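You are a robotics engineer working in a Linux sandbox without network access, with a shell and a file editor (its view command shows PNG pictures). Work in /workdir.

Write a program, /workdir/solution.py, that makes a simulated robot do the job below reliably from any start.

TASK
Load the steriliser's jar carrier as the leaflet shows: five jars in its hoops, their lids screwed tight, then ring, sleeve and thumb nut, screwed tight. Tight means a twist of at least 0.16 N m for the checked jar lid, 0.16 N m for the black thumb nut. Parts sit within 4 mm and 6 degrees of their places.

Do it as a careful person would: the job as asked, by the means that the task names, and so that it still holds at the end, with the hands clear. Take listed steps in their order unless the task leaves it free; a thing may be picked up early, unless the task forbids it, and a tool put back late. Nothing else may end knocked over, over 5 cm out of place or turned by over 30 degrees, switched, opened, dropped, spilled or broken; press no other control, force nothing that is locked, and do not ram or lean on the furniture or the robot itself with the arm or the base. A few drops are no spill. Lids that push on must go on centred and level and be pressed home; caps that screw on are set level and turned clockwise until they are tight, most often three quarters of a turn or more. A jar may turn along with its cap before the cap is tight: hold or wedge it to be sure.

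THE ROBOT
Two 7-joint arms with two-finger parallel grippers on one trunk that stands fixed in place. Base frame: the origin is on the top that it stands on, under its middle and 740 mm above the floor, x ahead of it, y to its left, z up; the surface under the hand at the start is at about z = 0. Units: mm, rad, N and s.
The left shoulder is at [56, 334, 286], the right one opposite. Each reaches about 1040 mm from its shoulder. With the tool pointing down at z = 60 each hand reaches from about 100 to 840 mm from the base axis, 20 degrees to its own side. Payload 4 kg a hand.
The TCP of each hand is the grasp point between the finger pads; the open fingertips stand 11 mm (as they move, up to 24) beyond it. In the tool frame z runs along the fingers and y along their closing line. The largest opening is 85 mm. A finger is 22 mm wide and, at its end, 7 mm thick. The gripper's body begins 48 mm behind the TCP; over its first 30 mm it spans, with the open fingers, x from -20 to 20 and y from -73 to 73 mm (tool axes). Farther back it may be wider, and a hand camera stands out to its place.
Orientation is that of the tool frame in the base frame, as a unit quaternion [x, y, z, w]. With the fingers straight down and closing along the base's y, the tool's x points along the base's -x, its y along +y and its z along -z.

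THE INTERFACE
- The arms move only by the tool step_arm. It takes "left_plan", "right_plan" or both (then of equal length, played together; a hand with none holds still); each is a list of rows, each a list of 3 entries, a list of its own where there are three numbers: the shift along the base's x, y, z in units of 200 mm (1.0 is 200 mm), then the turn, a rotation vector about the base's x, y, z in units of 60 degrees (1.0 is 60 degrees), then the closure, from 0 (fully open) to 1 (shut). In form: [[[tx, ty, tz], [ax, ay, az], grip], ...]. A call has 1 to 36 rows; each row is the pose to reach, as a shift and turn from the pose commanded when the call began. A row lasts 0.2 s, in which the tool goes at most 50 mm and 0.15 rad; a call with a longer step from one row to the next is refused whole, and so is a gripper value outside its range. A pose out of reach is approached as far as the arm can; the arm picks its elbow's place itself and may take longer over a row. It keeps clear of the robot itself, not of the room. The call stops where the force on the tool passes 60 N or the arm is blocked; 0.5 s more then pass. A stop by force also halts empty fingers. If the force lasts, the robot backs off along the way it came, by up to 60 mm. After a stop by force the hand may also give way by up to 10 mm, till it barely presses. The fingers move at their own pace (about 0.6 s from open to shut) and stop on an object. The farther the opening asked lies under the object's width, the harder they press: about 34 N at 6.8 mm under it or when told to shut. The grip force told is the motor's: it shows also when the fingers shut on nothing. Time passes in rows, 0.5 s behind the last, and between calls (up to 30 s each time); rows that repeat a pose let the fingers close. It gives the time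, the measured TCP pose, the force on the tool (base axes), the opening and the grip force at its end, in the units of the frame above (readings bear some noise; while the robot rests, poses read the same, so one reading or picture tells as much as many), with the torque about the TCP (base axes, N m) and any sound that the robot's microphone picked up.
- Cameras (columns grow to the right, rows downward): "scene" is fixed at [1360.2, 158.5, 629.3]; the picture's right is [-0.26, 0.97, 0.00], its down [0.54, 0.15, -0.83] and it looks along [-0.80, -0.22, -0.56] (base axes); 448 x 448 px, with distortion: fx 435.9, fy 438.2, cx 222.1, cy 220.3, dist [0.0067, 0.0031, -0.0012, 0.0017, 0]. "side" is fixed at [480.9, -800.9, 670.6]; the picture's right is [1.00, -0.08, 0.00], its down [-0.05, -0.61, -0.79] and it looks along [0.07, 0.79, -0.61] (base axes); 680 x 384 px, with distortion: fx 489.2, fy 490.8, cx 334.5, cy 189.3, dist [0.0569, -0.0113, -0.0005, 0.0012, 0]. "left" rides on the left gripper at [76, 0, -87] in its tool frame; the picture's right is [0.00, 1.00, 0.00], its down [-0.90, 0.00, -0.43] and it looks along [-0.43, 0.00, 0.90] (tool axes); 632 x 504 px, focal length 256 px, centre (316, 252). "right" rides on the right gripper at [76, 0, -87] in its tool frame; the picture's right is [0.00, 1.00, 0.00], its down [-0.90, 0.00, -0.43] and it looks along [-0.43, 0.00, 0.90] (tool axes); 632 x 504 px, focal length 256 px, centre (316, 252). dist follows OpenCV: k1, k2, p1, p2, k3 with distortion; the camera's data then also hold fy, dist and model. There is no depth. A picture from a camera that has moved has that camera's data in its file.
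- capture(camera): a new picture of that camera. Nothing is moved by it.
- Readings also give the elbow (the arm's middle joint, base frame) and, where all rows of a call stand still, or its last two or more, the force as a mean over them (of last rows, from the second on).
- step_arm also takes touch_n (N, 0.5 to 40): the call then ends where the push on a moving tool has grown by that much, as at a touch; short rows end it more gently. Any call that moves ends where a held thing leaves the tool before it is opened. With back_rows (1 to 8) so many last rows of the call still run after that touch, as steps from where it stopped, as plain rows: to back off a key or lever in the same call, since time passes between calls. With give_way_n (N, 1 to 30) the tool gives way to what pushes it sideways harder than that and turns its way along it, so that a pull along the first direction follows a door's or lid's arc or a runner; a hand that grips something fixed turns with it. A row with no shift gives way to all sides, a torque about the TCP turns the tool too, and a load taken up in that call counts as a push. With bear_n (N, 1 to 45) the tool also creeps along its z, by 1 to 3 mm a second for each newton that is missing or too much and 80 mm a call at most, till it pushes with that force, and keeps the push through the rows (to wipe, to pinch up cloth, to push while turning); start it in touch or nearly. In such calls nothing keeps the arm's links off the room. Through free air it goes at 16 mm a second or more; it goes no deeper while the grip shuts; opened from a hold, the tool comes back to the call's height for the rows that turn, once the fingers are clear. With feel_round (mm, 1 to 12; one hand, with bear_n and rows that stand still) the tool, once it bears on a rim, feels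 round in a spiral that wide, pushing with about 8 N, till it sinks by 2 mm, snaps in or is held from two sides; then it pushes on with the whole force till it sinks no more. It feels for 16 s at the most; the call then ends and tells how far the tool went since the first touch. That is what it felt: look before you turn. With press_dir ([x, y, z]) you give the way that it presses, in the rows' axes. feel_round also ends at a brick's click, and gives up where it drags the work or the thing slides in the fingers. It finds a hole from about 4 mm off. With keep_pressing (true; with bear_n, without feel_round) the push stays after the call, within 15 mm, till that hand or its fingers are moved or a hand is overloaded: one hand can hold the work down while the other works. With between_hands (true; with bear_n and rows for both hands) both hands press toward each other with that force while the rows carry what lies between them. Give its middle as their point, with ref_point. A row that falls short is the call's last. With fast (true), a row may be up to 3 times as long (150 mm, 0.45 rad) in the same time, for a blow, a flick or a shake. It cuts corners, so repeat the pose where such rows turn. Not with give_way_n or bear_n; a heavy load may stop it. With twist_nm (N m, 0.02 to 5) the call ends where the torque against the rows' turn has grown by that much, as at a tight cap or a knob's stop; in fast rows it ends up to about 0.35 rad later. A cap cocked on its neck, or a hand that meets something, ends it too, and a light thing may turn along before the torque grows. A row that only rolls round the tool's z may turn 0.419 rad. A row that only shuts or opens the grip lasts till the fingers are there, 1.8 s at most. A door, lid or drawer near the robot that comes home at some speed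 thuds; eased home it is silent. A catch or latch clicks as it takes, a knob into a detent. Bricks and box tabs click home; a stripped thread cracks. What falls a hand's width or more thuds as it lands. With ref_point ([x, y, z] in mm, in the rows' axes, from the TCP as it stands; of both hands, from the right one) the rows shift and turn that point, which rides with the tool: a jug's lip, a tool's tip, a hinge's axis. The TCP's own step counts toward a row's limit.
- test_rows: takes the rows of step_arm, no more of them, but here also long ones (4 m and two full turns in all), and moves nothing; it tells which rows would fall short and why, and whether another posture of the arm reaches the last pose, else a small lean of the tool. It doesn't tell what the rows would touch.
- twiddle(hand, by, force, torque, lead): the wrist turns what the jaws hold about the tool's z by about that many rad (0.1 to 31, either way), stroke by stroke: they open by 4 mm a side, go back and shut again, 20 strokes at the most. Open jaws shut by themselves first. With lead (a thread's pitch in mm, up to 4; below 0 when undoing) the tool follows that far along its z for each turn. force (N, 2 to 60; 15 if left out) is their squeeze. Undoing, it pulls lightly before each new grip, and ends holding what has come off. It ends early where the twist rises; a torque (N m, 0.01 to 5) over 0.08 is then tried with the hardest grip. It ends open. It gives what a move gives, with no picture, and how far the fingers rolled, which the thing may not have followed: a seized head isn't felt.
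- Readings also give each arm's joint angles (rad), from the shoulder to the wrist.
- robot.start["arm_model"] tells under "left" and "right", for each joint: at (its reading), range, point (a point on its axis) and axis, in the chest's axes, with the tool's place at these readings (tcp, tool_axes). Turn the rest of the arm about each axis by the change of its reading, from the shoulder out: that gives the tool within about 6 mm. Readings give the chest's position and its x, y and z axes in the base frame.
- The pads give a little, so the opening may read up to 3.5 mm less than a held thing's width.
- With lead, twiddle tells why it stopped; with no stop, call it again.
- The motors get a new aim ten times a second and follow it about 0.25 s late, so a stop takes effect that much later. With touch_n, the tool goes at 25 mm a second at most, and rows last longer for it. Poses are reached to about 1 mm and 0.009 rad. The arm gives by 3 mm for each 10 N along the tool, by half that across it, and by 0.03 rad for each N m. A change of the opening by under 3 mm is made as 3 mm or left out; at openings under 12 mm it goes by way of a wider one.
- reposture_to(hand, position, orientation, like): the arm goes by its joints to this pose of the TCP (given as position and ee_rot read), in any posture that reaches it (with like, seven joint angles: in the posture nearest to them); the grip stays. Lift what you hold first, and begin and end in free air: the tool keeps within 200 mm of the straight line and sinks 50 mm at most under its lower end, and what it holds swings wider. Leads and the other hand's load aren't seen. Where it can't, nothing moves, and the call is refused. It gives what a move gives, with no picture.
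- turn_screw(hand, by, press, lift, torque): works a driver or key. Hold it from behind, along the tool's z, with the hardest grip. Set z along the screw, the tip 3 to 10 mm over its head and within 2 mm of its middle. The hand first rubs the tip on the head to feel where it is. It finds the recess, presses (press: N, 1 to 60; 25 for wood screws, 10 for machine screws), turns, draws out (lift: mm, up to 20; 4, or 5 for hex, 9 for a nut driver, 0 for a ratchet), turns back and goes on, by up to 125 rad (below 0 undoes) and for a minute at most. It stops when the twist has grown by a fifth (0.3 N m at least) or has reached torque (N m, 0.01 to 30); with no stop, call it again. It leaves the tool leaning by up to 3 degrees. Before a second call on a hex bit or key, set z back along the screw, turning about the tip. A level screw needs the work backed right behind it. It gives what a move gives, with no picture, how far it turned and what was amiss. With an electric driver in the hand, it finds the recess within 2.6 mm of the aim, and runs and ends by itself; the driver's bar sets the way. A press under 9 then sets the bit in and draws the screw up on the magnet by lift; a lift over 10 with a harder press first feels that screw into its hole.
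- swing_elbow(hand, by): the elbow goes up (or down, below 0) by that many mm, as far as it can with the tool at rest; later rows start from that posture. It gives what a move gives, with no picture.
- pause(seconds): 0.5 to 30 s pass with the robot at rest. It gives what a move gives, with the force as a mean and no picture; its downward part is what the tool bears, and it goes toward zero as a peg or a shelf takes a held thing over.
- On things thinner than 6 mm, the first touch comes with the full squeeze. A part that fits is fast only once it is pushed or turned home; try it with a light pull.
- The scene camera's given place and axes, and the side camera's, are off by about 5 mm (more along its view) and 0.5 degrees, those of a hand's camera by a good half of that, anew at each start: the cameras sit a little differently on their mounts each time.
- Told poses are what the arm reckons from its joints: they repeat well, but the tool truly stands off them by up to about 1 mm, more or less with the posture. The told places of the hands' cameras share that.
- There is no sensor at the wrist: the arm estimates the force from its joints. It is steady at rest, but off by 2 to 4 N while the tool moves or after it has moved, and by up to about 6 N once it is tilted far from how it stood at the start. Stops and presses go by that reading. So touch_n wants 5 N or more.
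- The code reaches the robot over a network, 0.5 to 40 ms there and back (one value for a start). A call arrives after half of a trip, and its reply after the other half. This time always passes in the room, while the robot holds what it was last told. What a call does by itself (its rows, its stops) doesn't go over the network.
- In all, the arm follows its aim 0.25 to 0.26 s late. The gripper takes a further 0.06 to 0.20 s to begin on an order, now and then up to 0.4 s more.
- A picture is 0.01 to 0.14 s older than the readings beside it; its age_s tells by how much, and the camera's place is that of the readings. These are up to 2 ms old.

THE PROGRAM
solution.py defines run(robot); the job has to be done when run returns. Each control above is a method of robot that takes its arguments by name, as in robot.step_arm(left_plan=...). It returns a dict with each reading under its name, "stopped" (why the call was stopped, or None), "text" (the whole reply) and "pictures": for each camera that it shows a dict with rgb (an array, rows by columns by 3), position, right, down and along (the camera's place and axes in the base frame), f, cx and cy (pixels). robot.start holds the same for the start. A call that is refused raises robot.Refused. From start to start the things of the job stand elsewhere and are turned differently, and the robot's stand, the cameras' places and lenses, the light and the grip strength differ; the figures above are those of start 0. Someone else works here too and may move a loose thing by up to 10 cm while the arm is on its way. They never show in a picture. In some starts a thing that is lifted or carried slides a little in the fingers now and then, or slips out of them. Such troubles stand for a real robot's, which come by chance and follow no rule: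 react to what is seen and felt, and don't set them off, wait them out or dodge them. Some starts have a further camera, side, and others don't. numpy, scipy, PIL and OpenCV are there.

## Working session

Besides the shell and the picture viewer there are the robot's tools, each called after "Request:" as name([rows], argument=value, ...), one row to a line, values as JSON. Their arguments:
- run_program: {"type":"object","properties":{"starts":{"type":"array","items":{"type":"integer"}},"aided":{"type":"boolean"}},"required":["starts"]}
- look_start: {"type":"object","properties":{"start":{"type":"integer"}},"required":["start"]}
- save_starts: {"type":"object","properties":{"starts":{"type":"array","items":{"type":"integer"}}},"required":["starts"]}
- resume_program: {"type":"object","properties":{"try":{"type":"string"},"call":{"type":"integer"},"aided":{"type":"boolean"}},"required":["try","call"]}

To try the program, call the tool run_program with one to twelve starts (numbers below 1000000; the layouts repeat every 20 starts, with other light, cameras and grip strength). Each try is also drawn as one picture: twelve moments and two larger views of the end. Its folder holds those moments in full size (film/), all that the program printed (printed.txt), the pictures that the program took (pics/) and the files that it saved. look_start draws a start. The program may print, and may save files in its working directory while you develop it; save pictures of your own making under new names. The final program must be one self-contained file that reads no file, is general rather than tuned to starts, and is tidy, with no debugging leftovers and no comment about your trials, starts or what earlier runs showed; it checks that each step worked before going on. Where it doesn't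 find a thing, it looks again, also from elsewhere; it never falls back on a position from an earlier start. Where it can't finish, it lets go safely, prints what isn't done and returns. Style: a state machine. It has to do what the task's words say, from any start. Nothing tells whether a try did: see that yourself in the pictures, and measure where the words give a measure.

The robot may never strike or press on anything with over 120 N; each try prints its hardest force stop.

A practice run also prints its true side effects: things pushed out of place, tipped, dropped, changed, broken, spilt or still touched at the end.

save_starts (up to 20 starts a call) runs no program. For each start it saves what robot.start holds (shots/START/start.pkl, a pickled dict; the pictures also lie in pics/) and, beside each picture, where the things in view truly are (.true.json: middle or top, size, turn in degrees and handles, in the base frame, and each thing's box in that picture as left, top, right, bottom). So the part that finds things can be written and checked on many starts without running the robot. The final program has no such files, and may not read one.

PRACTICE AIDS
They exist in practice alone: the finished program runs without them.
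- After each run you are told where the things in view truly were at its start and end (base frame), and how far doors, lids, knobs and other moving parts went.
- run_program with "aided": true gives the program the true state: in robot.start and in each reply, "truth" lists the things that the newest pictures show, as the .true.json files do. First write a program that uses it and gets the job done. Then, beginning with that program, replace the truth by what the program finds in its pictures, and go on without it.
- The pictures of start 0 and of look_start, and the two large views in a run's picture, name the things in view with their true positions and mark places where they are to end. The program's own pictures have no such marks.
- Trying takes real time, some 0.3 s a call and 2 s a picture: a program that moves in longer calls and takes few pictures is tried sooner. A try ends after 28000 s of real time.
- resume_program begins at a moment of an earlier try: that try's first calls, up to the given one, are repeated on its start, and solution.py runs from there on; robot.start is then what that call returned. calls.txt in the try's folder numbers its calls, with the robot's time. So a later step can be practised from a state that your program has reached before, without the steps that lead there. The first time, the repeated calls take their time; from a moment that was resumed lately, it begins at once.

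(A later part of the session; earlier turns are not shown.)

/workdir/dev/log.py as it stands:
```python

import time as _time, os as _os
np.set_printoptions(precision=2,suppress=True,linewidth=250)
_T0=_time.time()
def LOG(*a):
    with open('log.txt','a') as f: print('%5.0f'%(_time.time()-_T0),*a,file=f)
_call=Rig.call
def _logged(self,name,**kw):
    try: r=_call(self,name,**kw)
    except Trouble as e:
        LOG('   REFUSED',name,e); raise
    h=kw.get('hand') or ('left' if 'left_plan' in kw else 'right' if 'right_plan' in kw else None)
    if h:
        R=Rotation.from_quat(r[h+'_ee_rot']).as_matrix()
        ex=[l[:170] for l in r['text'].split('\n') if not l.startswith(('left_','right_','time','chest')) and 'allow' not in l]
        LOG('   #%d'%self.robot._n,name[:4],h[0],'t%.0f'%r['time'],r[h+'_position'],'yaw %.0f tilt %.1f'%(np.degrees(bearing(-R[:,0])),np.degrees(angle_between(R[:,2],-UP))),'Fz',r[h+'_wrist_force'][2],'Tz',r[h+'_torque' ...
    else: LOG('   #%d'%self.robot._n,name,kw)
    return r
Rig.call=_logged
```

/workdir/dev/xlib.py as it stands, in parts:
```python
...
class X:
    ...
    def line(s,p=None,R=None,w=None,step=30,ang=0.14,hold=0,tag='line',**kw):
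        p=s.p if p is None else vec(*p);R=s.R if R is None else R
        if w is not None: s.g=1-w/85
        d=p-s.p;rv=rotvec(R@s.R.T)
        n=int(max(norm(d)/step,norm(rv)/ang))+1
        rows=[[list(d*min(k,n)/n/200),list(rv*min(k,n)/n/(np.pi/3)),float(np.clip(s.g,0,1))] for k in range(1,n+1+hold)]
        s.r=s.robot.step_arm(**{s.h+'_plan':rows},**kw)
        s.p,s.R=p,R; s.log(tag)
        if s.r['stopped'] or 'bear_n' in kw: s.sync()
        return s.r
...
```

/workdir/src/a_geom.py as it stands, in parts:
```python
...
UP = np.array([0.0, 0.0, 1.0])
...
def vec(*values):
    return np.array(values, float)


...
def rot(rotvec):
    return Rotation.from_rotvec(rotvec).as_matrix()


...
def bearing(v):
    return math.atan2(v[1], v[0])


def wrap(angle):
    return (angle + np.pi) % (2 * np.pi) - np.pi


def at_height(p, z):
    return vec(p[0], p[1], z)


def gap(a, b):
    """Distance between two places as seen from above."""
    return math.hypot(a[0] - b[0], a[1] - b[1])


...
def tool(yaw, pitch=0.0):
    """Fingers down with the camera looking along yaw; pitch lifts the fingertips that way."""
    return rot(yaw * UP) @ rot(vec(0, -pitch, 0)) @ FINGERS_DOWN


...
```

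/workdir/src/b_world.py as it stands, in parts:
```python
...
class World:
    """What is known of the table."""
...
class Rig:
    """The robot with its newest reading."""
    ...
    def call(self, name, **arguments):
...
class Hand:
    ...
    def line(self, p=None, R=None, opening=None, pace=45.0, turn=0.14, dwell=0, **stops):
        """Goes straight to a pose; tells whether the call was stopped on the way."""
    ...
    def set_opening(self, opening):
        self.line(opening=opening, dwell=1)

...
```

Request:
run_program(starts=[0], aided=true)

```text
start 0: the program crashed; ended at 48 s after 38 calls; force stops 0; side effects: none; picture: runs/007_start0/film.png
truly, at the start (base frame, mm): jar carrier middle [463.0, -11.0, 92.0], turned 45.0 degrees; small rillettes jar middle [308.0, -127.0, 45.0], turned 91.0 degrees; small rillettes jar middle [258.0, -248.0, 45.0], turned -28.0 degrees; small rillettes jar middle [488.0, -219.0, 45.0], turned 45.0 degrees; small rillettes jar middle [329.0, -309.0, 45.0], turned -168.0 degrees; small rillettes jar middle [357.0, -207.0, 45.0], turned 15.0 degrees; clamping ring middle [567.0, 196.0, 23.0], turned 42.0 degrees; wooden sleeve middle [865.0, 90.0, 20.0], turned 64.0 degrees; checked jar lid middle [555.0, -159.0, 17.0], turned 45.0 degrees; checked jar lid middle [631.0, -111.0, 17.0], turned -144.0 degrees; checked jar lid middle [685.0, 77.0, 17.0], turned -48.0 degrees; checked jar lid middle [761.0, -11.0, 15.0], turned -89.0 degrees; checked jar lid middle [787.0, 316.0, 5.0], turned -33.0 degrees; black thumb nut middle [705.0, 252.0, 11.0], turned -80.0 degrees; leaflet middle [275.0, 186.0, 133.0], turned 42.0 degrees; jar board middle [488.0, -35.0, 13.0], turned 45.0 degrees
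truly, at the end (base frame, mm): jar carrier middle [463.0, -11.0, 92.0], turned 45.0 degrees; small rillettes jar middle [308.0, -127.0, 45.0], turned 91.0 degrees; small rillettes jar middle [258.0, -248.0, 45.0], turned -28.0 degrees; small rillettes jar middle [474.0, -75.0, 53.0], turned 44.0 degrees; small rillettes jar middle [329.0, -309.0, 45.0], turned -168.0 degrees; small rillettes jar middle [357.0, -207.0, 45.0], turned 15.0 degrees; clamping ring middle [567.0, 196.0, 23.0], turned 42.0 degrees; wooden sleeve middle [865.0, 90.0, 20.0], turned 64.0 degrees; checked jar lid middle [474.0, -75.0, 85.0], turned 13.0 degrees; checked jar lid middle [631.0, -111.0, 17.0], turned -144.0 degrees; checked jar lid middle [685.0, 77.0, 17.0], turned -48.0 degrees; checked jar lid middle [761.0, -11.0, 15.0], turned -89.0 degrees; checked jar lid middle [787.0, 316.0, 5.0], turned -33.0 degrees; black thumb nut middle [705.0, 252.0, 11.0], turned -80.0 degrees; jar board middle [488.0, -35.0, 13.0], turned 45.0 degrees; leaflet middle [275.0, 186.0, 133.0], turned 42.0 degrees
Traceback (most recent call last):
  File "solution.py", line 360, in call
    reply = getattr(self.robot, name)(**arguments)
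Refused: row 1 steps farther than a row can; nothing moved

During handling of the above exception, another exception occurred:

Traceback (most recent call last):
  File "solution.py", line 622, in run
    H.set_opening(60); H.aim=(H.aim[0]-UP*(1+0.35*press),H.aim[1]); H.line(at_height(P,z),tool(yaw+0.7),turn=0.4,twist_nm=(0.1,0.15,0.2,0.25)[s%4]); H.aim=H.pose;H.line(at_height(P,z),tool(yaw+0.7),turn=0.4); H.set_opening(0)
                                                                    ~~~~~~^^^^^^^^^^^^^^^^^^^^^^^^^^^^^^^^^^^^^^^^^^^^^^^^^^^^^^^^^^^^^^^^^^^^^^^^^
  File "solution.py", line 461, in line
    stopped = self.rig.call("step_arm", **{self.side + "_plan": rows}, **stops)["stopped"]
              ~~~~~~~~~~~~~^^^^^^^^^^^^^^^^^^^^^^^^^^^^^^^^^^^^^^^^^^^^^^^^^^^^
  File "solution.py", line 571, in _logged
    try: r=_call(self,name,**kw)
           ~~~~~^^^^^^^^^^^^^^^^
  File "solution.py", line 362, in call
    raise Trouble("%s was refused: %s" % (name, refusal))
<run_path>.Trouble: step_arm was refused: row 1 steps farther than a row can; nothing moved
```

```bash
cd /workdir; d=runs/$(ls runs | tail -1); grep -vE "capture" $d/log.txt | grep -E "bear|touch|twist|^ *[0-9]+ \[|REF|reach" | sed "s/'bear_n'/b/; s/'twist_nm'/tw/; s/step r//; s/\.0,/,/g; s/\.0\]/]/g; s/('carrier.*//" | cut -c1-170 | head -64
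```

```text
   17 [
   19 [
   22    #13  t24 [473.2, -76, 83.3] yaw 99 tilt 0.1 Fz -2.2 Tz -0.05 w 54.0 33.9 {'touch_n': 6} stopped in row 10 (right hand): the force on the tool changed by as much 
   25 [('tes jar', [473, -76, 53], 46, 0, [20, 86])]
   38 [('jar lid', [474, -76, 133], 86, 0, [127, 138]), ('tes jar', [473, -76, 53], 46, 0, [20, 86])]
   46    #34  t43 [473.4, -75.5, 102.9] yaw 139 tilt 0.2 Fz 0.1 Tz 0.01 w 52.1 34.0 {'touch_n': 5} stopped in row 6 (right hand): the force on the tool changed by as much
   47 [('jar lid', [474, -76, 85], 86, 0, [80, 91]), ('tes jar', [474, -76, 53], 47, 0, [20, 86])]
   57    #36  t46 [474.9, -75.1, 97.5] yaw 59 tilt 0.7 Fz 19.7 Tz -0.02 w 51.5 31.4 {b: 20, tw: 0.45}
   58 [('jar lid', [475, -75, 85], 13, 0, [79, 90]), ('tes jar', [475, -75, 53], 44, 0, [20, 86]), 
   61    REFUSED step_arm step_arm was refused: row 1 steps farther than a row can; nothing moved
```

```bash
cd /workdir; cat > dev/x5.py <<'E'
import pickle
def run(robot):
    LOG(list(robot.start.keys()))
    if 'arm_model' not in robot.start: robot.start['arm_model']=pickle.load(open('/workdir/shots/0/start.pkl','rb'))['arm_model']
    w=World(); rig=Rig(robot,w); L,H=rig.hands; H.asked=0
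    def T(name,p,cam='right'):
        r=rig.call('capture',camera=cam)
        out=[min([t for t in r['truth'] if n in t['name']],key=lambda t:gap(t['centre'],p)) for n in name]
        LOG([(t['name'][-7:],t['centre'],t['yaw'],t['tilt'],t['foot_top_z']) for t in out]); return out
    P=vec(473.6,-75.7,0); yaw=np.radians(99); z=102.
    for s,press in enumerate((10,10,10,10,10,15,15,20,20,25)):
        st=H.line(at_height(P,H.aim[0][2]),tool(yaw-0.7),turn=0.12,bear_n=press,twist_nm=0.45)
        T(['lid','rill'],P)
        H.set_opening(60); H.line(H.aim[0]+UP*(1+0.35*press),touch_n=30); H.aim=H.pose; H.line(at_height(P,z))
        H.line(R=rot(wrap(yaw+0.7-bearing(-H.aim[1][:,0]))*UP)@H.aim[1],turn=0.15,twist_nm=(0.1,0.15,0.2,0.25)[s%4]); H.line(at_height(P,z),tool(yaw+0.7)); H.set_opening(0)
E
cat src/a_geom.py src/b_world.py dev/log.py dev/x5.py > solution.py
```

```text
(no output)
```

Request:
resume_program(try="007_start0", call=33, aided=true)

```text
start 0: the program ran to its end; ended at 158 s after 80 calls; force stops 0; side effects: st lid0 is still touched; picture: runs/008_start0/film.png
truly, at the start (base frame, mm): jar carrier middle [463.0, -11.0, 92.0], turned 45.0 degrees; small rillettes jar middle [308.0, -127.0, 45.0], turned 91.0 degrees; small rillettes jar middle [258.0, -248.0, 45.0], turned -28.0 degrees; small rillettes jar middle [488.0, -219.0, 45.0], turned 45.0 degrees; small rillettes jar middle [329.0, -309.0, 45.0], turned -168.0 degrees; small rillettes jar middle [357.0, -207.0, 45.0], turned 15.0 degrees; clamping ring middle [567.0, 196.0, 23.0], turned 42.0 degrees; wooden sleeve middle [865.0, 90.0, 20.0], turned 64.0 degrees; checked jar lid middle [555.0, -159.0, 17.0], turned 45.0 degrees; checked jar lid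 middle [631.0, -111.0, 17.0], turned -144.0 degrees; checked jar lid middle [685.0, 77.0, 17.0], turned -48.0 degrees; checked jar lid middle [761.0, -11.0, 15.0], turned -89.0 degrees; checked jar lid middle [787.0, 316.0, 5.0], turned -33.0 degrees; black thumb nut middle [705.0, 252.0, 11.0], turned -80.0 degrees; leaflet middle [275.0, 186.0, 133.0], turned 42.0 degrees; jar board middle [488.0, -35.0, 13.0], turned 45.0 degrees
truly, at the end (base frame, mm): jar carrier middle [463.0, -11.0, 92.0], turned 45.0 degrees; small rillettes jar middle [308.0, -127.0, 45.0], turned 91.0 degrees; small rillettes jar middle [258.0, -248.0, 45.0], turned -28.0 degrees; small rillettes jar middle [473.0, -76.0, 53.0], turned -173.0 degrees; small rillettes jar middle [329.0, -309.0, 45.0], turned -168.0 degrees; small rillettes jar middle [357.0, -207.0, 45.0], turned 15.0 degrees; clamping ring middle [567.0, 196.0, 23.0], turned 42.0 degrees; wooden sleeve middle [865.0, 90.0, 20.0], turned 64.0 degrees; checked jar lid middle [473.0, -76.0, 83.0], turned 27.0 degrees; checked jar lid middle [632.0, -111.0, 17.0], turned -144.0 degrees; checked jar lid middle [685.0, 77.0, 17.0], turned -48.0 degrees; checked jar lid middle [761.0, -11.0, 15.0], turned -89.0 degrees; checked jar lid middle [787.0, 316.0, 5.0], turned -33.0 degrees; black thumb nut middle [704.0, 252.0, 11.0], turned -79.0 degrees; jar board middle [488.0, -35.0, 13.0], turned 45.0 degrees; leaflet middle [275.0, 186.0, 133.0], turned 42.0 degrees
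```

```bash
cd /workdir; d=runs/$(ls runs | tail -1); cat > dev/sl.sh <<'E'
#!/bin/bash
d=runs/$(ls /workdir/runs | tail -1); [ -n "$2" ] && d=runs/$2
grep -v "capture" /workdir/$d/log.txt | grep -E "$1" | sed "s/'bear_n'/b/; s/'twist_nm'/tw/; s/'touch_n'/tn/; s/step //; s/\.0,/,/g; s/\.0\]/]/g; s/the force on the tool changed by.*/touch/; s/  */ /g; s/stopped in row/STOP/; s/(.* hand)//"
E
chmod +x dev/sl.sh; dev/sl.sh "bear|twist|^ *[0-9]+ \[|REF|reach" | cut -c1-230
```

```text
 43 ['stopped', 'text', 'time', 'left_position', 'left_ee_rot', 'left_wrist_force', 'left_torque', 'left_gripper_width', 'left_gripper_force', 'left_joint angles', 'left_elbow', 'right_position', 'right_ee_rot', 'right_wrist_force
 52 #2 r t46 [474.7, -75.5, 101.5] yaw 59 tilt 0.6 Fz 11.0 Tz 0.01 w 52.1 33.7 {b: 10, tw: 0.45}
 53 [('jar lid', [475, -76, 85], 7, 0, [79, 90]), ('tes jar', [475, -76, 53], 42, 0, [20, 86])]
 59 #7 r t52 [473.8, -75.4, 102.5] yaw 139 tilt 0.1 Fz -1.4 Tz -0.02 w 59.9 0.0 {tw: 0.1}
 73 #10 r t57 [475.6, -75.2, 100.8] yaw 58 tilt 0.1 Fz 10.6 Tz -0.04 w 52.1 33.4 {b: 10, tw: 0.45}
 74 [('jar lid', [475, -76, 84], -74, 0, [78, 89]), ('tes jar', [475, -76, 53], 40, 0, [20, 86])]
 79 #15 r t63 [473.1, -75.3, 101.9] yaw 139 tilt 0.5 Fz 0.4 Tz -0.03 w 60.5 0.0 {tw: 0.15}
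 95 #18 r t68 [475.4, -74.2, 100.3] yaw 59 tilt 0.5 Fz 10.6 Tz 0.01 w 52.4 33.9 {b: 10, tw: 0.45}
 96 [('jar lid', [474, -75, 83], -154, 0, [78, 88]), ('tes jar', [474, -75, 53], 0, 0, [20, 86])]
 103 #23 r t74 [473.5, -75.3, 102.3] yaw 139 tilt 0.1 Fz -0.7 Tz 0.04 w 60.5 0.0 {tw: 0.2}
 120 #26 r t79 [474.9, -74.6, 99.2] yaw 59 tilt 0.3 Fz 8.2 Tz -0.18 w 52.1 33.8 {b: 10, tw: 0.45}
 121 [('jar lid', [475, -75, 83], 128, 0, [78, 88]), ('tes jar', [475, -75, 53], -76, 0, [20, 86])]
 128 #31 r t85 [474, -76.1, 102.2] yaw 139 tilt 0.4 Fz 0.3 Tz -0.08 w 60.8 0.0 {tw: 0.25}
 149 #34 r t90 [474.5, -74.9, 100] yaw 59 tilt 0.1 Fz 11.1 Tz 0.0 w 51.5 33.3 {b: 10, tw: 0.45}
 150 [('jar lid', [474, -75, 83], 48, 0, [78, 88]), ('tes jar', [474, -75, 53], -155, 0, [20, 86])]
 157 #39 r t96 [473.8, -75, 103] yaw 121 tilt 0.2 Fz -0.6 Tz -0.07 w 60.8 0.1 {tw: 0.1} STOP 9 : the torque grew by the amount asked; the commanded pose is now the measured one
 177 #42 r t102 [474.8, -74.8, 93.7] yaw 59 tilt 0.5 Fz 11.8 Tz 0.26 w 51.5 31.6 {b: 15, tw: 0.45}
 178 [('jar lid', [475, -75, 83], -23, 0, [78, 88]), ('tes jar', [475, -75, 53], 134, 0, [20, 86])]
 186 #47 r t108 [473.4, -75.6, 101.4] yaw 139 tilt 0.2 Fz -0.1 Tz -0.03 w 60.8 0.1 {tw: 0.15}
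 207 #50 r t113 [474.9, -75.2, 92.6] yaw 59 tilt 0.8 Fz 10.4 Tz 0.17 w 52.1 33.4 {b: 15, tw: 0.45}
 208 [('jar lid', [475, -75, 83], -104, 0, [78, 88]), ('tes jar', [475, -75, 53], 54, 0, [20, 86])]
 217 #55 r t120 [473.5, -76, 101.3] yaw 139 tilt 0.2 Fz 0.4 Tz -0.11 w 60.5 0.1 {tw: 0.2}
 237 #58 r t125 [475.1, -74.7, 89.1] yaw 59 tilt 0.2 Fz 19.8 Tz 0.01 w 52.1 33.2 {b: 20, tw: 0.45}
 238 [('jar lid', [475, -75, 83], 177, 0, [78, 88]), ('tes jar', [475, -75, 53], -25, 0, [20, 86])]
 248 #63 r t131 [473.6, -74.9, 101.8] yaw 139 tilt 0.5 Fz 0.4 Tz -0.13 w 59.9 0.1 {tw: 0.25}
 269 #66 r t137 [475.4, -74.7, 95.1] yaw 59 tilt 0.3 Fz 18.1 Tz 0.25 w 51.5 32.3 {b: 20, tw: 0.45}
 271 [('jar lid', [475, -75, 83], 105, 0, [78, 88]), ('tes jar', [475, -75, 53], -95, 0, [20, 86])]
 278 #71 r t142 [473.2, -76, 102.8] yaw 80 tilt 0.2 Fz -0.4 Tz -0.1 w 60.5 0.1 {tw: 0.1} STOP 4 : the torque grew by the amount asked; the commanded pose is now the measured one
 300 #74 r t148 [474.7, -74.4, 88.6] yaw 59 tilt 0.6 Fz 23.5 Tz 0.01 w 52.1 33.6 {b: 25, tw: 0.45}
 301 [('jar lid', [475, -74, 83], 27, 0, [78, 88]), ('tes jar', [475, -74, 53], -172, 0, [20, 86])]
 310 #79 r t155 [472.8, -75, 101.9] yaw 139 tilt 0.2 Fz -0.8 Tz -0.2 w 59.9 0.1 {tw: 0.15} STOP 10 : the torque grew by the amount asked; the commanded pose is now the measured one
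```

```bash
cd /workdir; dev/sl.sh "#(26|28|34|36|42|44|50|52|58|60|66|68|74|76) " | cut -c1-100; sed -n 60,68p runs/008_start0/calls.txt; head -1 runs/008_start0/log.txt | grep -c arm_model
cat > dev/x6.py <<'E'
import pickle
def run(robot):
    if 'arm_model' not in robot.start: robot.start['arm_model']=pickle.load(open('/workdir/shots/0/start.pkl','rb'))['arm_model']
    w=World(); rig=Rig(robot,w); L,H=rig.hands
    def T(name,p,cam='right'):
        r=rig.call('capture',camera=cam)
        out=[min([t for t in r['truth'] if n in t['name']],key=lambda t:gap(t['centre'],p)) for n in name]
        LOG([(t['centre'],t['yaw'],t['tilt']) for t in out],'rel',(out[0]['yaw']-out[1]['yaw']+180)%360-180); return out
    P=vec(474.3,-75.3,0); yaw=np.radians(139)
    H.line(at_height(P,125),tool(yaw)); H.set_opening(34); H.line(at_height(P,105),pace=3,touch_n=5); T(['lid','rill','carr'],P)
    for press,tw in ((20,0.15),(20,0.3),(30,0.2),(30,0.4),(45,0.2),(45,0.3),(45,0.4),(45,0.6)):
        H.line(bear_n=press,dwell=6)
        H.line(R=rot(-0.2*UP)@H.aim[1],turn=0.03,bear_n=press,twist_nm=tw)
        T(['lid','rill','carr'],P)
    H.line(H.aim[0]+UP*40,touch_n=40)
    T(['lid','rill','carr'],P)
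E
cat src/a_geom.py src/b_world.py dev/log.py dev/x6.py > solution.py
```

```text
 120 #26 r t79 [474.9, -74.6, 99.2] yaw 59 tilt 0.3 Fz 8.2 Tz -0.18 w 52.1 33.8 {b: 10, tw: 0.45}
 125 #28 r t81 [474.8, -74.6, 99.2] yaw 59 tilt 0.3 Fz -0.3 Tz -0.2 w 60.8 0.1 
 149 #34 r t90 [474.5, -74.9, 100] yaw 59 tilt 0.1 Fz 11.1 Tz 0.0 w 51.5 33.3 {b: 10, tw: 0.45}
 153 #36 r t92 [474.3, -75.2, 100] yaw 59 tilt 0.1 Fz -0.4 Tz -0.07 w 60.8 0.1 
 177 #42 r t102 [474.8, -74.8, 93.7] yaw 59 tilt 0.5 Fz 11.8 Tz 0.26 w 51.5 31.6 {b: 15, tw: 0.45}
 182 #44 r t103 [474.7, -75.1, 93.6] yaw 59 tilt 0.5 Fz -0.6 Tz 0.17 w 60.8 0.0 
 207 #50 r t113 [474.9, -75.2, 92.6] yaw 59 tilt 0.8 Fz 10.4 Tz 0.17 w 52.1 33.4 {b: 15, tw: 0.45}
 212 #52 r t115 [474.5, -75.4, 92.6] yaw 59 tilt 0.8 Fz -1.0 Tz 0.1 w 60.5 0.0 
 237 #58 r t125 [475.1, -74.7, 89.1] yaw 59 tilt 0.2 Fz 19.8 Tz 0.01 w 52.1 33.2 {b: 20, tw: 0.45}
 243 #60 r t127 [474.8, -74.7, 89.2] yaw 59 tilt 0.2 Fz -0.3 Tz -0.1 w 59.9 0.0 
 269 #66 r t137 [475.4, -74.7, 95.1] yaw 59 tilt 0.3 Fz 18.1 Tz 0.25 w 51.5 32.3 {b: 20, tw: 0.45}
 275 #68 r t138 [475, -74.9, 95.1] yaw 59 tilt 0.3 Fz 0.8 Tz 0.14 w 60.5 0.0 
 300 #74 r t148 [474.7, -74.4, 88.6] yaw 59 tilt 0.6 Fz 23.5 Tz 0.01 w 52.1 33.6 {b: 25, tw: 0.45}
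 305 #76 r t150 [474.7, -74.6, 88.6] yaw 59 tilt 0.5 Fz 0.1 Tz -0.14 w 59.9 0.0 
60 80.8 s step_arm
61 81.5 s step_arm
62 82.2 s step_arm
63 84.7 s step_arm
64 85.5 s step_arm
65 87.1 s step_arm
66 90.0 s step_arm
67 90.0 s capture
68 91.6 s step_arm
1
```

Request:
resume_program(try="008_start0", call=63, aided=true)

```text
start 0: the program ran to its end; ended at 125 s after 30 calls; force stops 0; side effects: st lid0 is still touched; picture: runs/009_start0/film.png
truly, at the start (base frame, mm): jar carrier middle [463.0, -11.0, 92.0], turned 45.0 degrees; small rillettes jar middle [308.0, -127.0, 45.0], turned 91.0 degrees; small rillettes jar middle [258.0, -248.0, 45.0], turned -28.0 degrees; small rillettes jar middle [488.0, -219.0, 45.0], turned 45.0 degrees; small rillettes jar middle [329.0, -309.0, 45.0], turned -168.0 degrees; small rillettes jar middle [357.0, -207.0, 45.0], turned 15.0 degrees; clamping ring middle [567.0, 196.0, 23.0], turned 42.0 degrees; wooden sleeve middle [865.0, 90.0, 20.0], turned 64.0 degrees; checked jar lid middle [555.0, -159.0, 17.0], turned 45.0 degrees; checked jar lid middle [631.0, -111.0, 17.0], turned -144.0 degrees; checked jar lid middle [685.0, 77.0, 17.0], turned -48.0 degrees; checked jar lid middle [761.0, -11.0, 15.0], turned -89.0 degrees; checked jar lid middle [787.0, 316.0, 5.0], turned -33.0 degrees; black thumb nut middle [705.0, 252.0, 11.0], turned -80.0 degrees; leaflet middle [275.0, 186.0, 133.0], turned 42.0 degrees; jar board middle [488.0, -35.0, 13.0], turned 45.0 degrees
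truly, at the end (base frame, mm): jar carrier middle [463.0, -10.0, 92.0], turned 45.0 degrees; small rillettes jar middle [308.0, -126.0, 45.0], turned 91.0 degrees; small rillettes jar middle [258.0, -248.0, 45.0], turned -28.0 degrees; small rillettes jar middle [472.0, -75.0, 53.0], turned -122.0 degrees; small rillettes jar middle [329.0, -309.0, 45.0], turned -168.0 degrees; small rillettes jar middle [357.0, -207.0, 45.0], turned 15.0 degrees; clamping ring middle [567.0, 197.0, 23.0], turned 42.0 degrees; wooden sleeve middle [865.0, 90.0, 20.0], turned 64.0 degrees; checked jar lid middle [472.0, -75.0, 83.0], turned 67.0 degrees; checked jar lid middle [632.0, -111.0, 17.0], turned -144.0 degrees; checked jar lid middle [685.0, 77.0, 17.0], turned -48.0 degrees; checked jar lid middle [761.0, -11.0, 15.0], turned -89.0 degrees; checked jar lid middle [787.0, 316.0, 5.0], turned -33.0 degrees; black thumb nut middle [705.0, 253.0, 11.0], turned -79.0 degrees; jar board middle [488.0, -35.0, 13.0], turned 45.0 degrees; leaflet middle [275.0, 186.0, 133.0], turned 42.0 degrees
```

```bash
cd /workdir; dev/sl.sh "." | cut -c1-190
```

```text
 100 #2 r t86 [473.3, -75.1, 124.9] yaw 139 tilt 0.5 Fz -1.6 Tz -0.11 w 60.8 0.1 
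 101 #3 r t87 [473.4, -75.2, 124.9] yaw 139 tilt 0.4 Fz -0.7 Tz -0.1 w 33.9 0.0 
 105 #4 r t89 [473.1, -74.8, 111.5] yaw 139 tilt 0.2 Fz -0.2 Tz -0.01 w 33.9 0.9 {tn: 5} STOP 7 : touch
 106 [([475, -75, 83], 128, 0), ([475, -75, 53], -76, 0), ([463, -11, 92], 45, 0)] rel -156.0
 114 #6 r t91 [475, -73.7, 111.2] yaw 139 tilt 0.5 Fz 17.5 Tz 0.01 w 31.9 3.2 {b: 20}
 122 #7 r t93 [475.2, -73.2, 111.1] yaw 128 tilt 0.3 Fz 20.8 Tz -0.03 w 31.9 3.7 {b: 20, tw: 0.15}
 123 [([474, -75, 83], 118, 0), ([474, -75, 53], -82, 0), ([463, -11, 92], 45, 0)] rel -160.0
 129 #9 r t95 [475.2, -73.2, 111.2] yaw 128 tilt 0.3 Fz 19.0 Tz -0.06 w 31.9 3.3 {b: 20}
 136 #10 r t97 [476, -74.3, 111.2] yaw 116 tilt 0.5 Fz 19.8 Tz 0.11 w 31.9 3.4 {b: 20, tw: 0.3}
 137 [([475, -75, 83], 106, 0), ([475, -75, 53], -93, 0), ([463, -11, 92], 45, 0)] rel -161.0
 143 #12 r t99 [476.2, -74.2, 111] yaw 116 tilt 0.5 Fz 29.0 Tz 0.1 w 32.5 4.6 {b: 30}
 152 #13 r t102 [476.2, -73.8, 110.9] yaw 105 tilt 0.4 Fz 29.2 Tz 0.29 w 32.5 4.7 {b: 30, tw: 0.2}
 152 [([475, -74, 83], 95, 0), ([475, -74, 53], -99, 0), ([463, -11, 92], 45, 0)] rel -166.0
 158 #15 r t104 [476.2, -73.8, 110.9] yaw 105 tilt 0.4 Fz 29.3 Tz 0.24 w 32.8 5.2 {b: 30}
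 164 #16 r t106 [476.3, -74.4, 110.9] yaw 93 tilt 0.2 Fz 29.2 Tz 0.18 w 32.5 5.0 {b: 30, tw: 0.4}
 165 [([475, -75, 83], 84, 0), ([475, -75, 53], -110, 0), ([463, -10, 92], 45, 0)] rel -166.0
 172 #18 r t108 [477, -74.2, 111.1] yaw 93 tilt 0.6 Fz 48.3 Tz -0.01 w 28.8 14.8 {b: 45}
 175 #19 r t109 [477.8, -74.3, 111.5] yaw 93 tilt 0.5 Fz 5.9 Tz -0.02 w 33.3 0.0 {b: 45, tw: 0.2} STOP 2 : the torque grew by the amount asked; the commanded pose is now the measured one
 175 [([475, -75, 83], 82, 0), ([475, -75, 53], -110, 0), ([463, -10, 92], 45, 0)] rel -168.0
 183 #21 r t112 [480, -73.4, 110.2] yaw 93 tilt 0.7 Fz 44.4 Tz -0.28 w 33.9 10.0 {b: 45}
 187 #22 r t113 [479.8, -73.7, 110] yaw 90 tilt 0.8 Fz 5.0 Tz -0.01 w 41.2 5.1 {b: 45, tw: 0.3} STOP 3 : the torque grew by the amount asked; the commanded pose is now the measured one
 188 [([475, -75, 83], 80, 0), ([475, -75, 53], -110, 0), ([463, -10, 92], 45, 0)] rel -170.0
 195 #24 r t116 [483.2, -73.1, 110.4] yaw 90 tilt 0.7 Fz 44.8 Tz 0.01 w 33.3 8.6 {b: 45}
 205 #25 r t119 [486.2, -72.6, 91.4] yaw 79 tilt 1.2 Fz 4.4 Tz -0.16 w 38.9 1.0 {b: 45, tw: 0.4} STOP 7 : the held thing left the tool; the commanded pose is now the measured one
 206 [([473, -75, 83], 82, 0), ([473, -75, 53], -107, 0), ([464, -10, 92], 45, 0)] rel -171.0
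 212 #27 r t121 [488.8, -70.9, 78] yaw 79 tilt 1.4 Fz 43.2 Tz 0.18 w 42.8 14.3 {b: 45}
 218 #28 r t123 [492.4, -69.9, 67] yaw 68 tilt 2.0 Fz 36.5 Tz 0.15 w 60.8 8.6 {b: 45, tw: 0.6}
 219 [([475, -74, 83], 70, 0), ([475, -74, 53], -118, 0), ([464, -10, 92], 45, 0)] rel -172.0
 226 #30 r t125 [487.7, -72.7, 87.6] yaw 67 tilt 1.6 Fz 1.8 Tz -0.11 w 38.4 0.1 {tn: 40}
 227 [([472, -75, 83], 67, 0), ([472, -75, 53], -122, 0), ([463, -10, 92], 45, 0)] rel -171.0
```

```bash
cd /workdir; ls; ls src dev runs; cat src/a_geom.py
```

```text
dev
pics
runs
shots
solution.py
src
start0
v
dev:
common.py
k0.py
log.py
mont.py
sl.sh
t1.py
x2.py
x3.py
x4.py
x5.py
x6.py
xlib.py

runs:
002_start0
003_start0
004_start0
005_start0
006_start0
007_start0
008_start0
009_start0

src:
a_geom.py
b_world.py
import math

import cv2
import numpy as np
from scipy import ndimage
from scipy.optimize import least_squares
from scipy.spatial.transform import Rotation

# ---------------------------------------------------------------- geometry

UP = np.array([0.0, 0.0, 1.0])
FINGERS_DOWN = np.diag([-1.0, 1.0, -1.0])
LENS = np.array([76.0, 0.0, -87.0])


def vec(*values):
    return np.array(values, float)


def unit(v):
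    return np.asarray(v, float) / max(np.linalg.norm(v), 1e-12)


def norm(v):
    return float(np.linalg.norm(v))


def rot(rotvec):
    return Rotation.from_rotvec(rotvec).as_matrix()


def rotvec(matrix):
    return Rotation.from_matrix(matrix).as_rotvec()


def heading(angle):
    return vec(math.cos(angle), math.sin(angle), 0)


def bearing(v):
    return math.atan2(v[1], v[0])


def wrap(angle):
    return (angle + np.pi) % (2 * np.pi) - np.pi


def at_height(p, z):
    return vec(p[0], p[1], z)


def gap(a, b):
    """Distance between two places as seen from above."""
    return math.hypot(a[0] - b[0], a[1] - b[1])


def angle_between(a, b):
    return math.acos(float(np.clip(unit(a) @ unit(b), -1, 1)))


def swing(a, b):
    """The smallest rotation that takes direction a to direction b."""
    axis = np.cross(a, b)
    if norm(axis) < 1e-9:
        return np.eye(3) if np.dot(a, b) > 0 else rot(np.pi * across(a)[0])
    return rot(unit(axis) * angle_between(a, b))


def across(axis):
    """Two unit vectors at right angles to an axis and to each other."""
    u = unit(np.cross(axis, UP if abs(unit(axis)[2]) < 0.9 else vec(0, -1, 0)))
    return u, np.cross(unit(axis), u)


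def tool(yaw, pitch=0.0):
    """Fingers down with the camera looking along yaw; pitch lifts the fingertips that way."""
    return rot(yaw * UP) @ rot(vec(0, -pitch, 0)) @ FINGERS_DOWN


def skew(v):
    return np.array([[0, -v[2], v[1]], [v[2], 0, -v[0]], [-v[1], v[0], 0]], float)


class Chain:
    """Kinematics of one seven-joint arm, for many postures at once."""

    def __init__(self, model, chest):
        self.low, self.high = np.array(model["range"]).T
        self.axes = np.array([unit(a) for a in model["axis"]])
        self.points = np.array(model["point"]) + chest
        self.tcp = np.array(model["tcp"]) + chest
        self.frame = Rotation.from_matrix(np.array(model["tool_axes"]).T).as_matrix()
        p, R, points, axes = self.forward(-np.array(model["at"]))
        self.tcp, self.frame, self.points, self.axes = p[0], R[0], points[0], axes[0]
        self.shoulder = at_height(self.points[0], self.points[1][2])
        self.upper, self.fore = np.diff(self.points[[1, 3, 5], 2])
        self.hand = self.tcp[2] - self.points[5][2]
        self.signs = np.sign(self.axes.sum(1))

    def forward(self, q):
        """Tool place and axes, and a point and direction on each joint's axis."""
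        q = np.atleast_2d(q)
        R, t = np.tile(np.eye(3), (len(q), 1, 1)), np.zeros((len(q), 3))
        points, axes = np.empty((len(q), 7, 3)), np.empty((len(q), 7, 3))
        sin, cos = np.sin(q)[:, :, None, None], np.cos(q)[:, :, None, None]
        for i in range(7):
            points[:, i], axes[:, i] = R @ self.points[i] + t, R @ self.axes[i]
            K = skew(self.axes[i])
            R = R @ (np.eye(3) + sin[:, i] * K + (1 - cos[:, i]) * (K @ K))
            t = points[:, i] - R @ self.points[i]
        return R @ self.tcp + t, R @ self.frame, points, axes

    def refine(self, q, p, R, rounds=8):
        """The postures nearest to q that reach the pose, and which of them truly do."""
        q = np.atleast_2d(q).copy()
        for i in range(rounds + 1):
            tcp, frame, points, axes = self.forward(q)
            turn = Rotation.from_matrix(R @ frame.transpose(0, 2, 1)).as_rotvec()
            miss = np.hstack([(p - tcp) / 300, turn])
            good = np.abs(miss).max(1) < 2e-4
            if good.all() or i == rounds:
                break
            J = np.concatenate([np.cross(axes, tcp[:, None] - points) / 300, axes], axis=2)
            step = (J @ np.linalg.solve(J.transpose(0, 2, 1) @ J + 1e-5 * np.eye(6), miss[..., None]))[..., 0]
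            q += step * np.minimum(1, 0.5 / np.maximum(np.abs(step).max(1, keepdims=True), 1e-9))
        return q, good

    def slack(self, q):
        """How far the nearest joint is from its end."""
        return np.minimum(q - self.low, self.high - q).min(-1)

    def postures(self, p, R, swivels=np.radians(np.arange(-90, 91, 15))):
        """Postures that reach the pose, with the elbow swung to several places."""
        reach = p - self.hand * R[:, 2] - self.shoulder
        d = norm(reach)
        if not 235 < d < self.upper + self.fore - 4:
            return np.empty((0, 7))
        line = reach / d
        high = unit(UP - line[2] * line)
        along = (d * d + self.upper ** 2 - self.fore ** 2) / (2 * d)
        out = math.sqrt(self.upper ** 2 - along ** 2)
        upper = (along * line + out * (np.cos(swivels)[:, None] * high
                                       + np.sin(swivels)[:, None] * np.cross(line, high))) / self.upper
        fore = (reach - self.upper * upper) / self.fore
        hinge = np.cross(upper, fore)
        hinge /= np.linalg.norm(hinge, axis=1, keepdims=True)
        first = euler_zyz(np.stack([np.cross(hinge, upper), hinge, upper], axis=2))
        last = euler_zyz(np.stack([np.cross(hinge, fore), hinge, fore], axis=1) @ R @ self.frame.T)
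        bend = np.arccos(np.clip((upper * fore).sum(1), -1, 1))
        q = np.column_stack([first, bend, last])
        leaning_back = q * vec(1, -1, 1, 1, 1, 1, 1) + vec(np.pi, 0, np.pi, 0, 0, 0, 0)
        q = np.where((np.abs(q[:, 2]) > 2.4)[:, None], leaning_back, q)
        q, good = self.refine(wrap(q * self.signs), p, R)
        return q[good & (self.slack(q) > 0.04)]


def euler_zyz(R):
    return np.column_stack([np.arctan2(R[:, 1, 2], R[:, 0, 2]), np.arccos(np.clip(R[:, 2, 2], -1, 1)),
                            np.arctan2(R[:, 2, 1], -R[:, 2, 0])])
```

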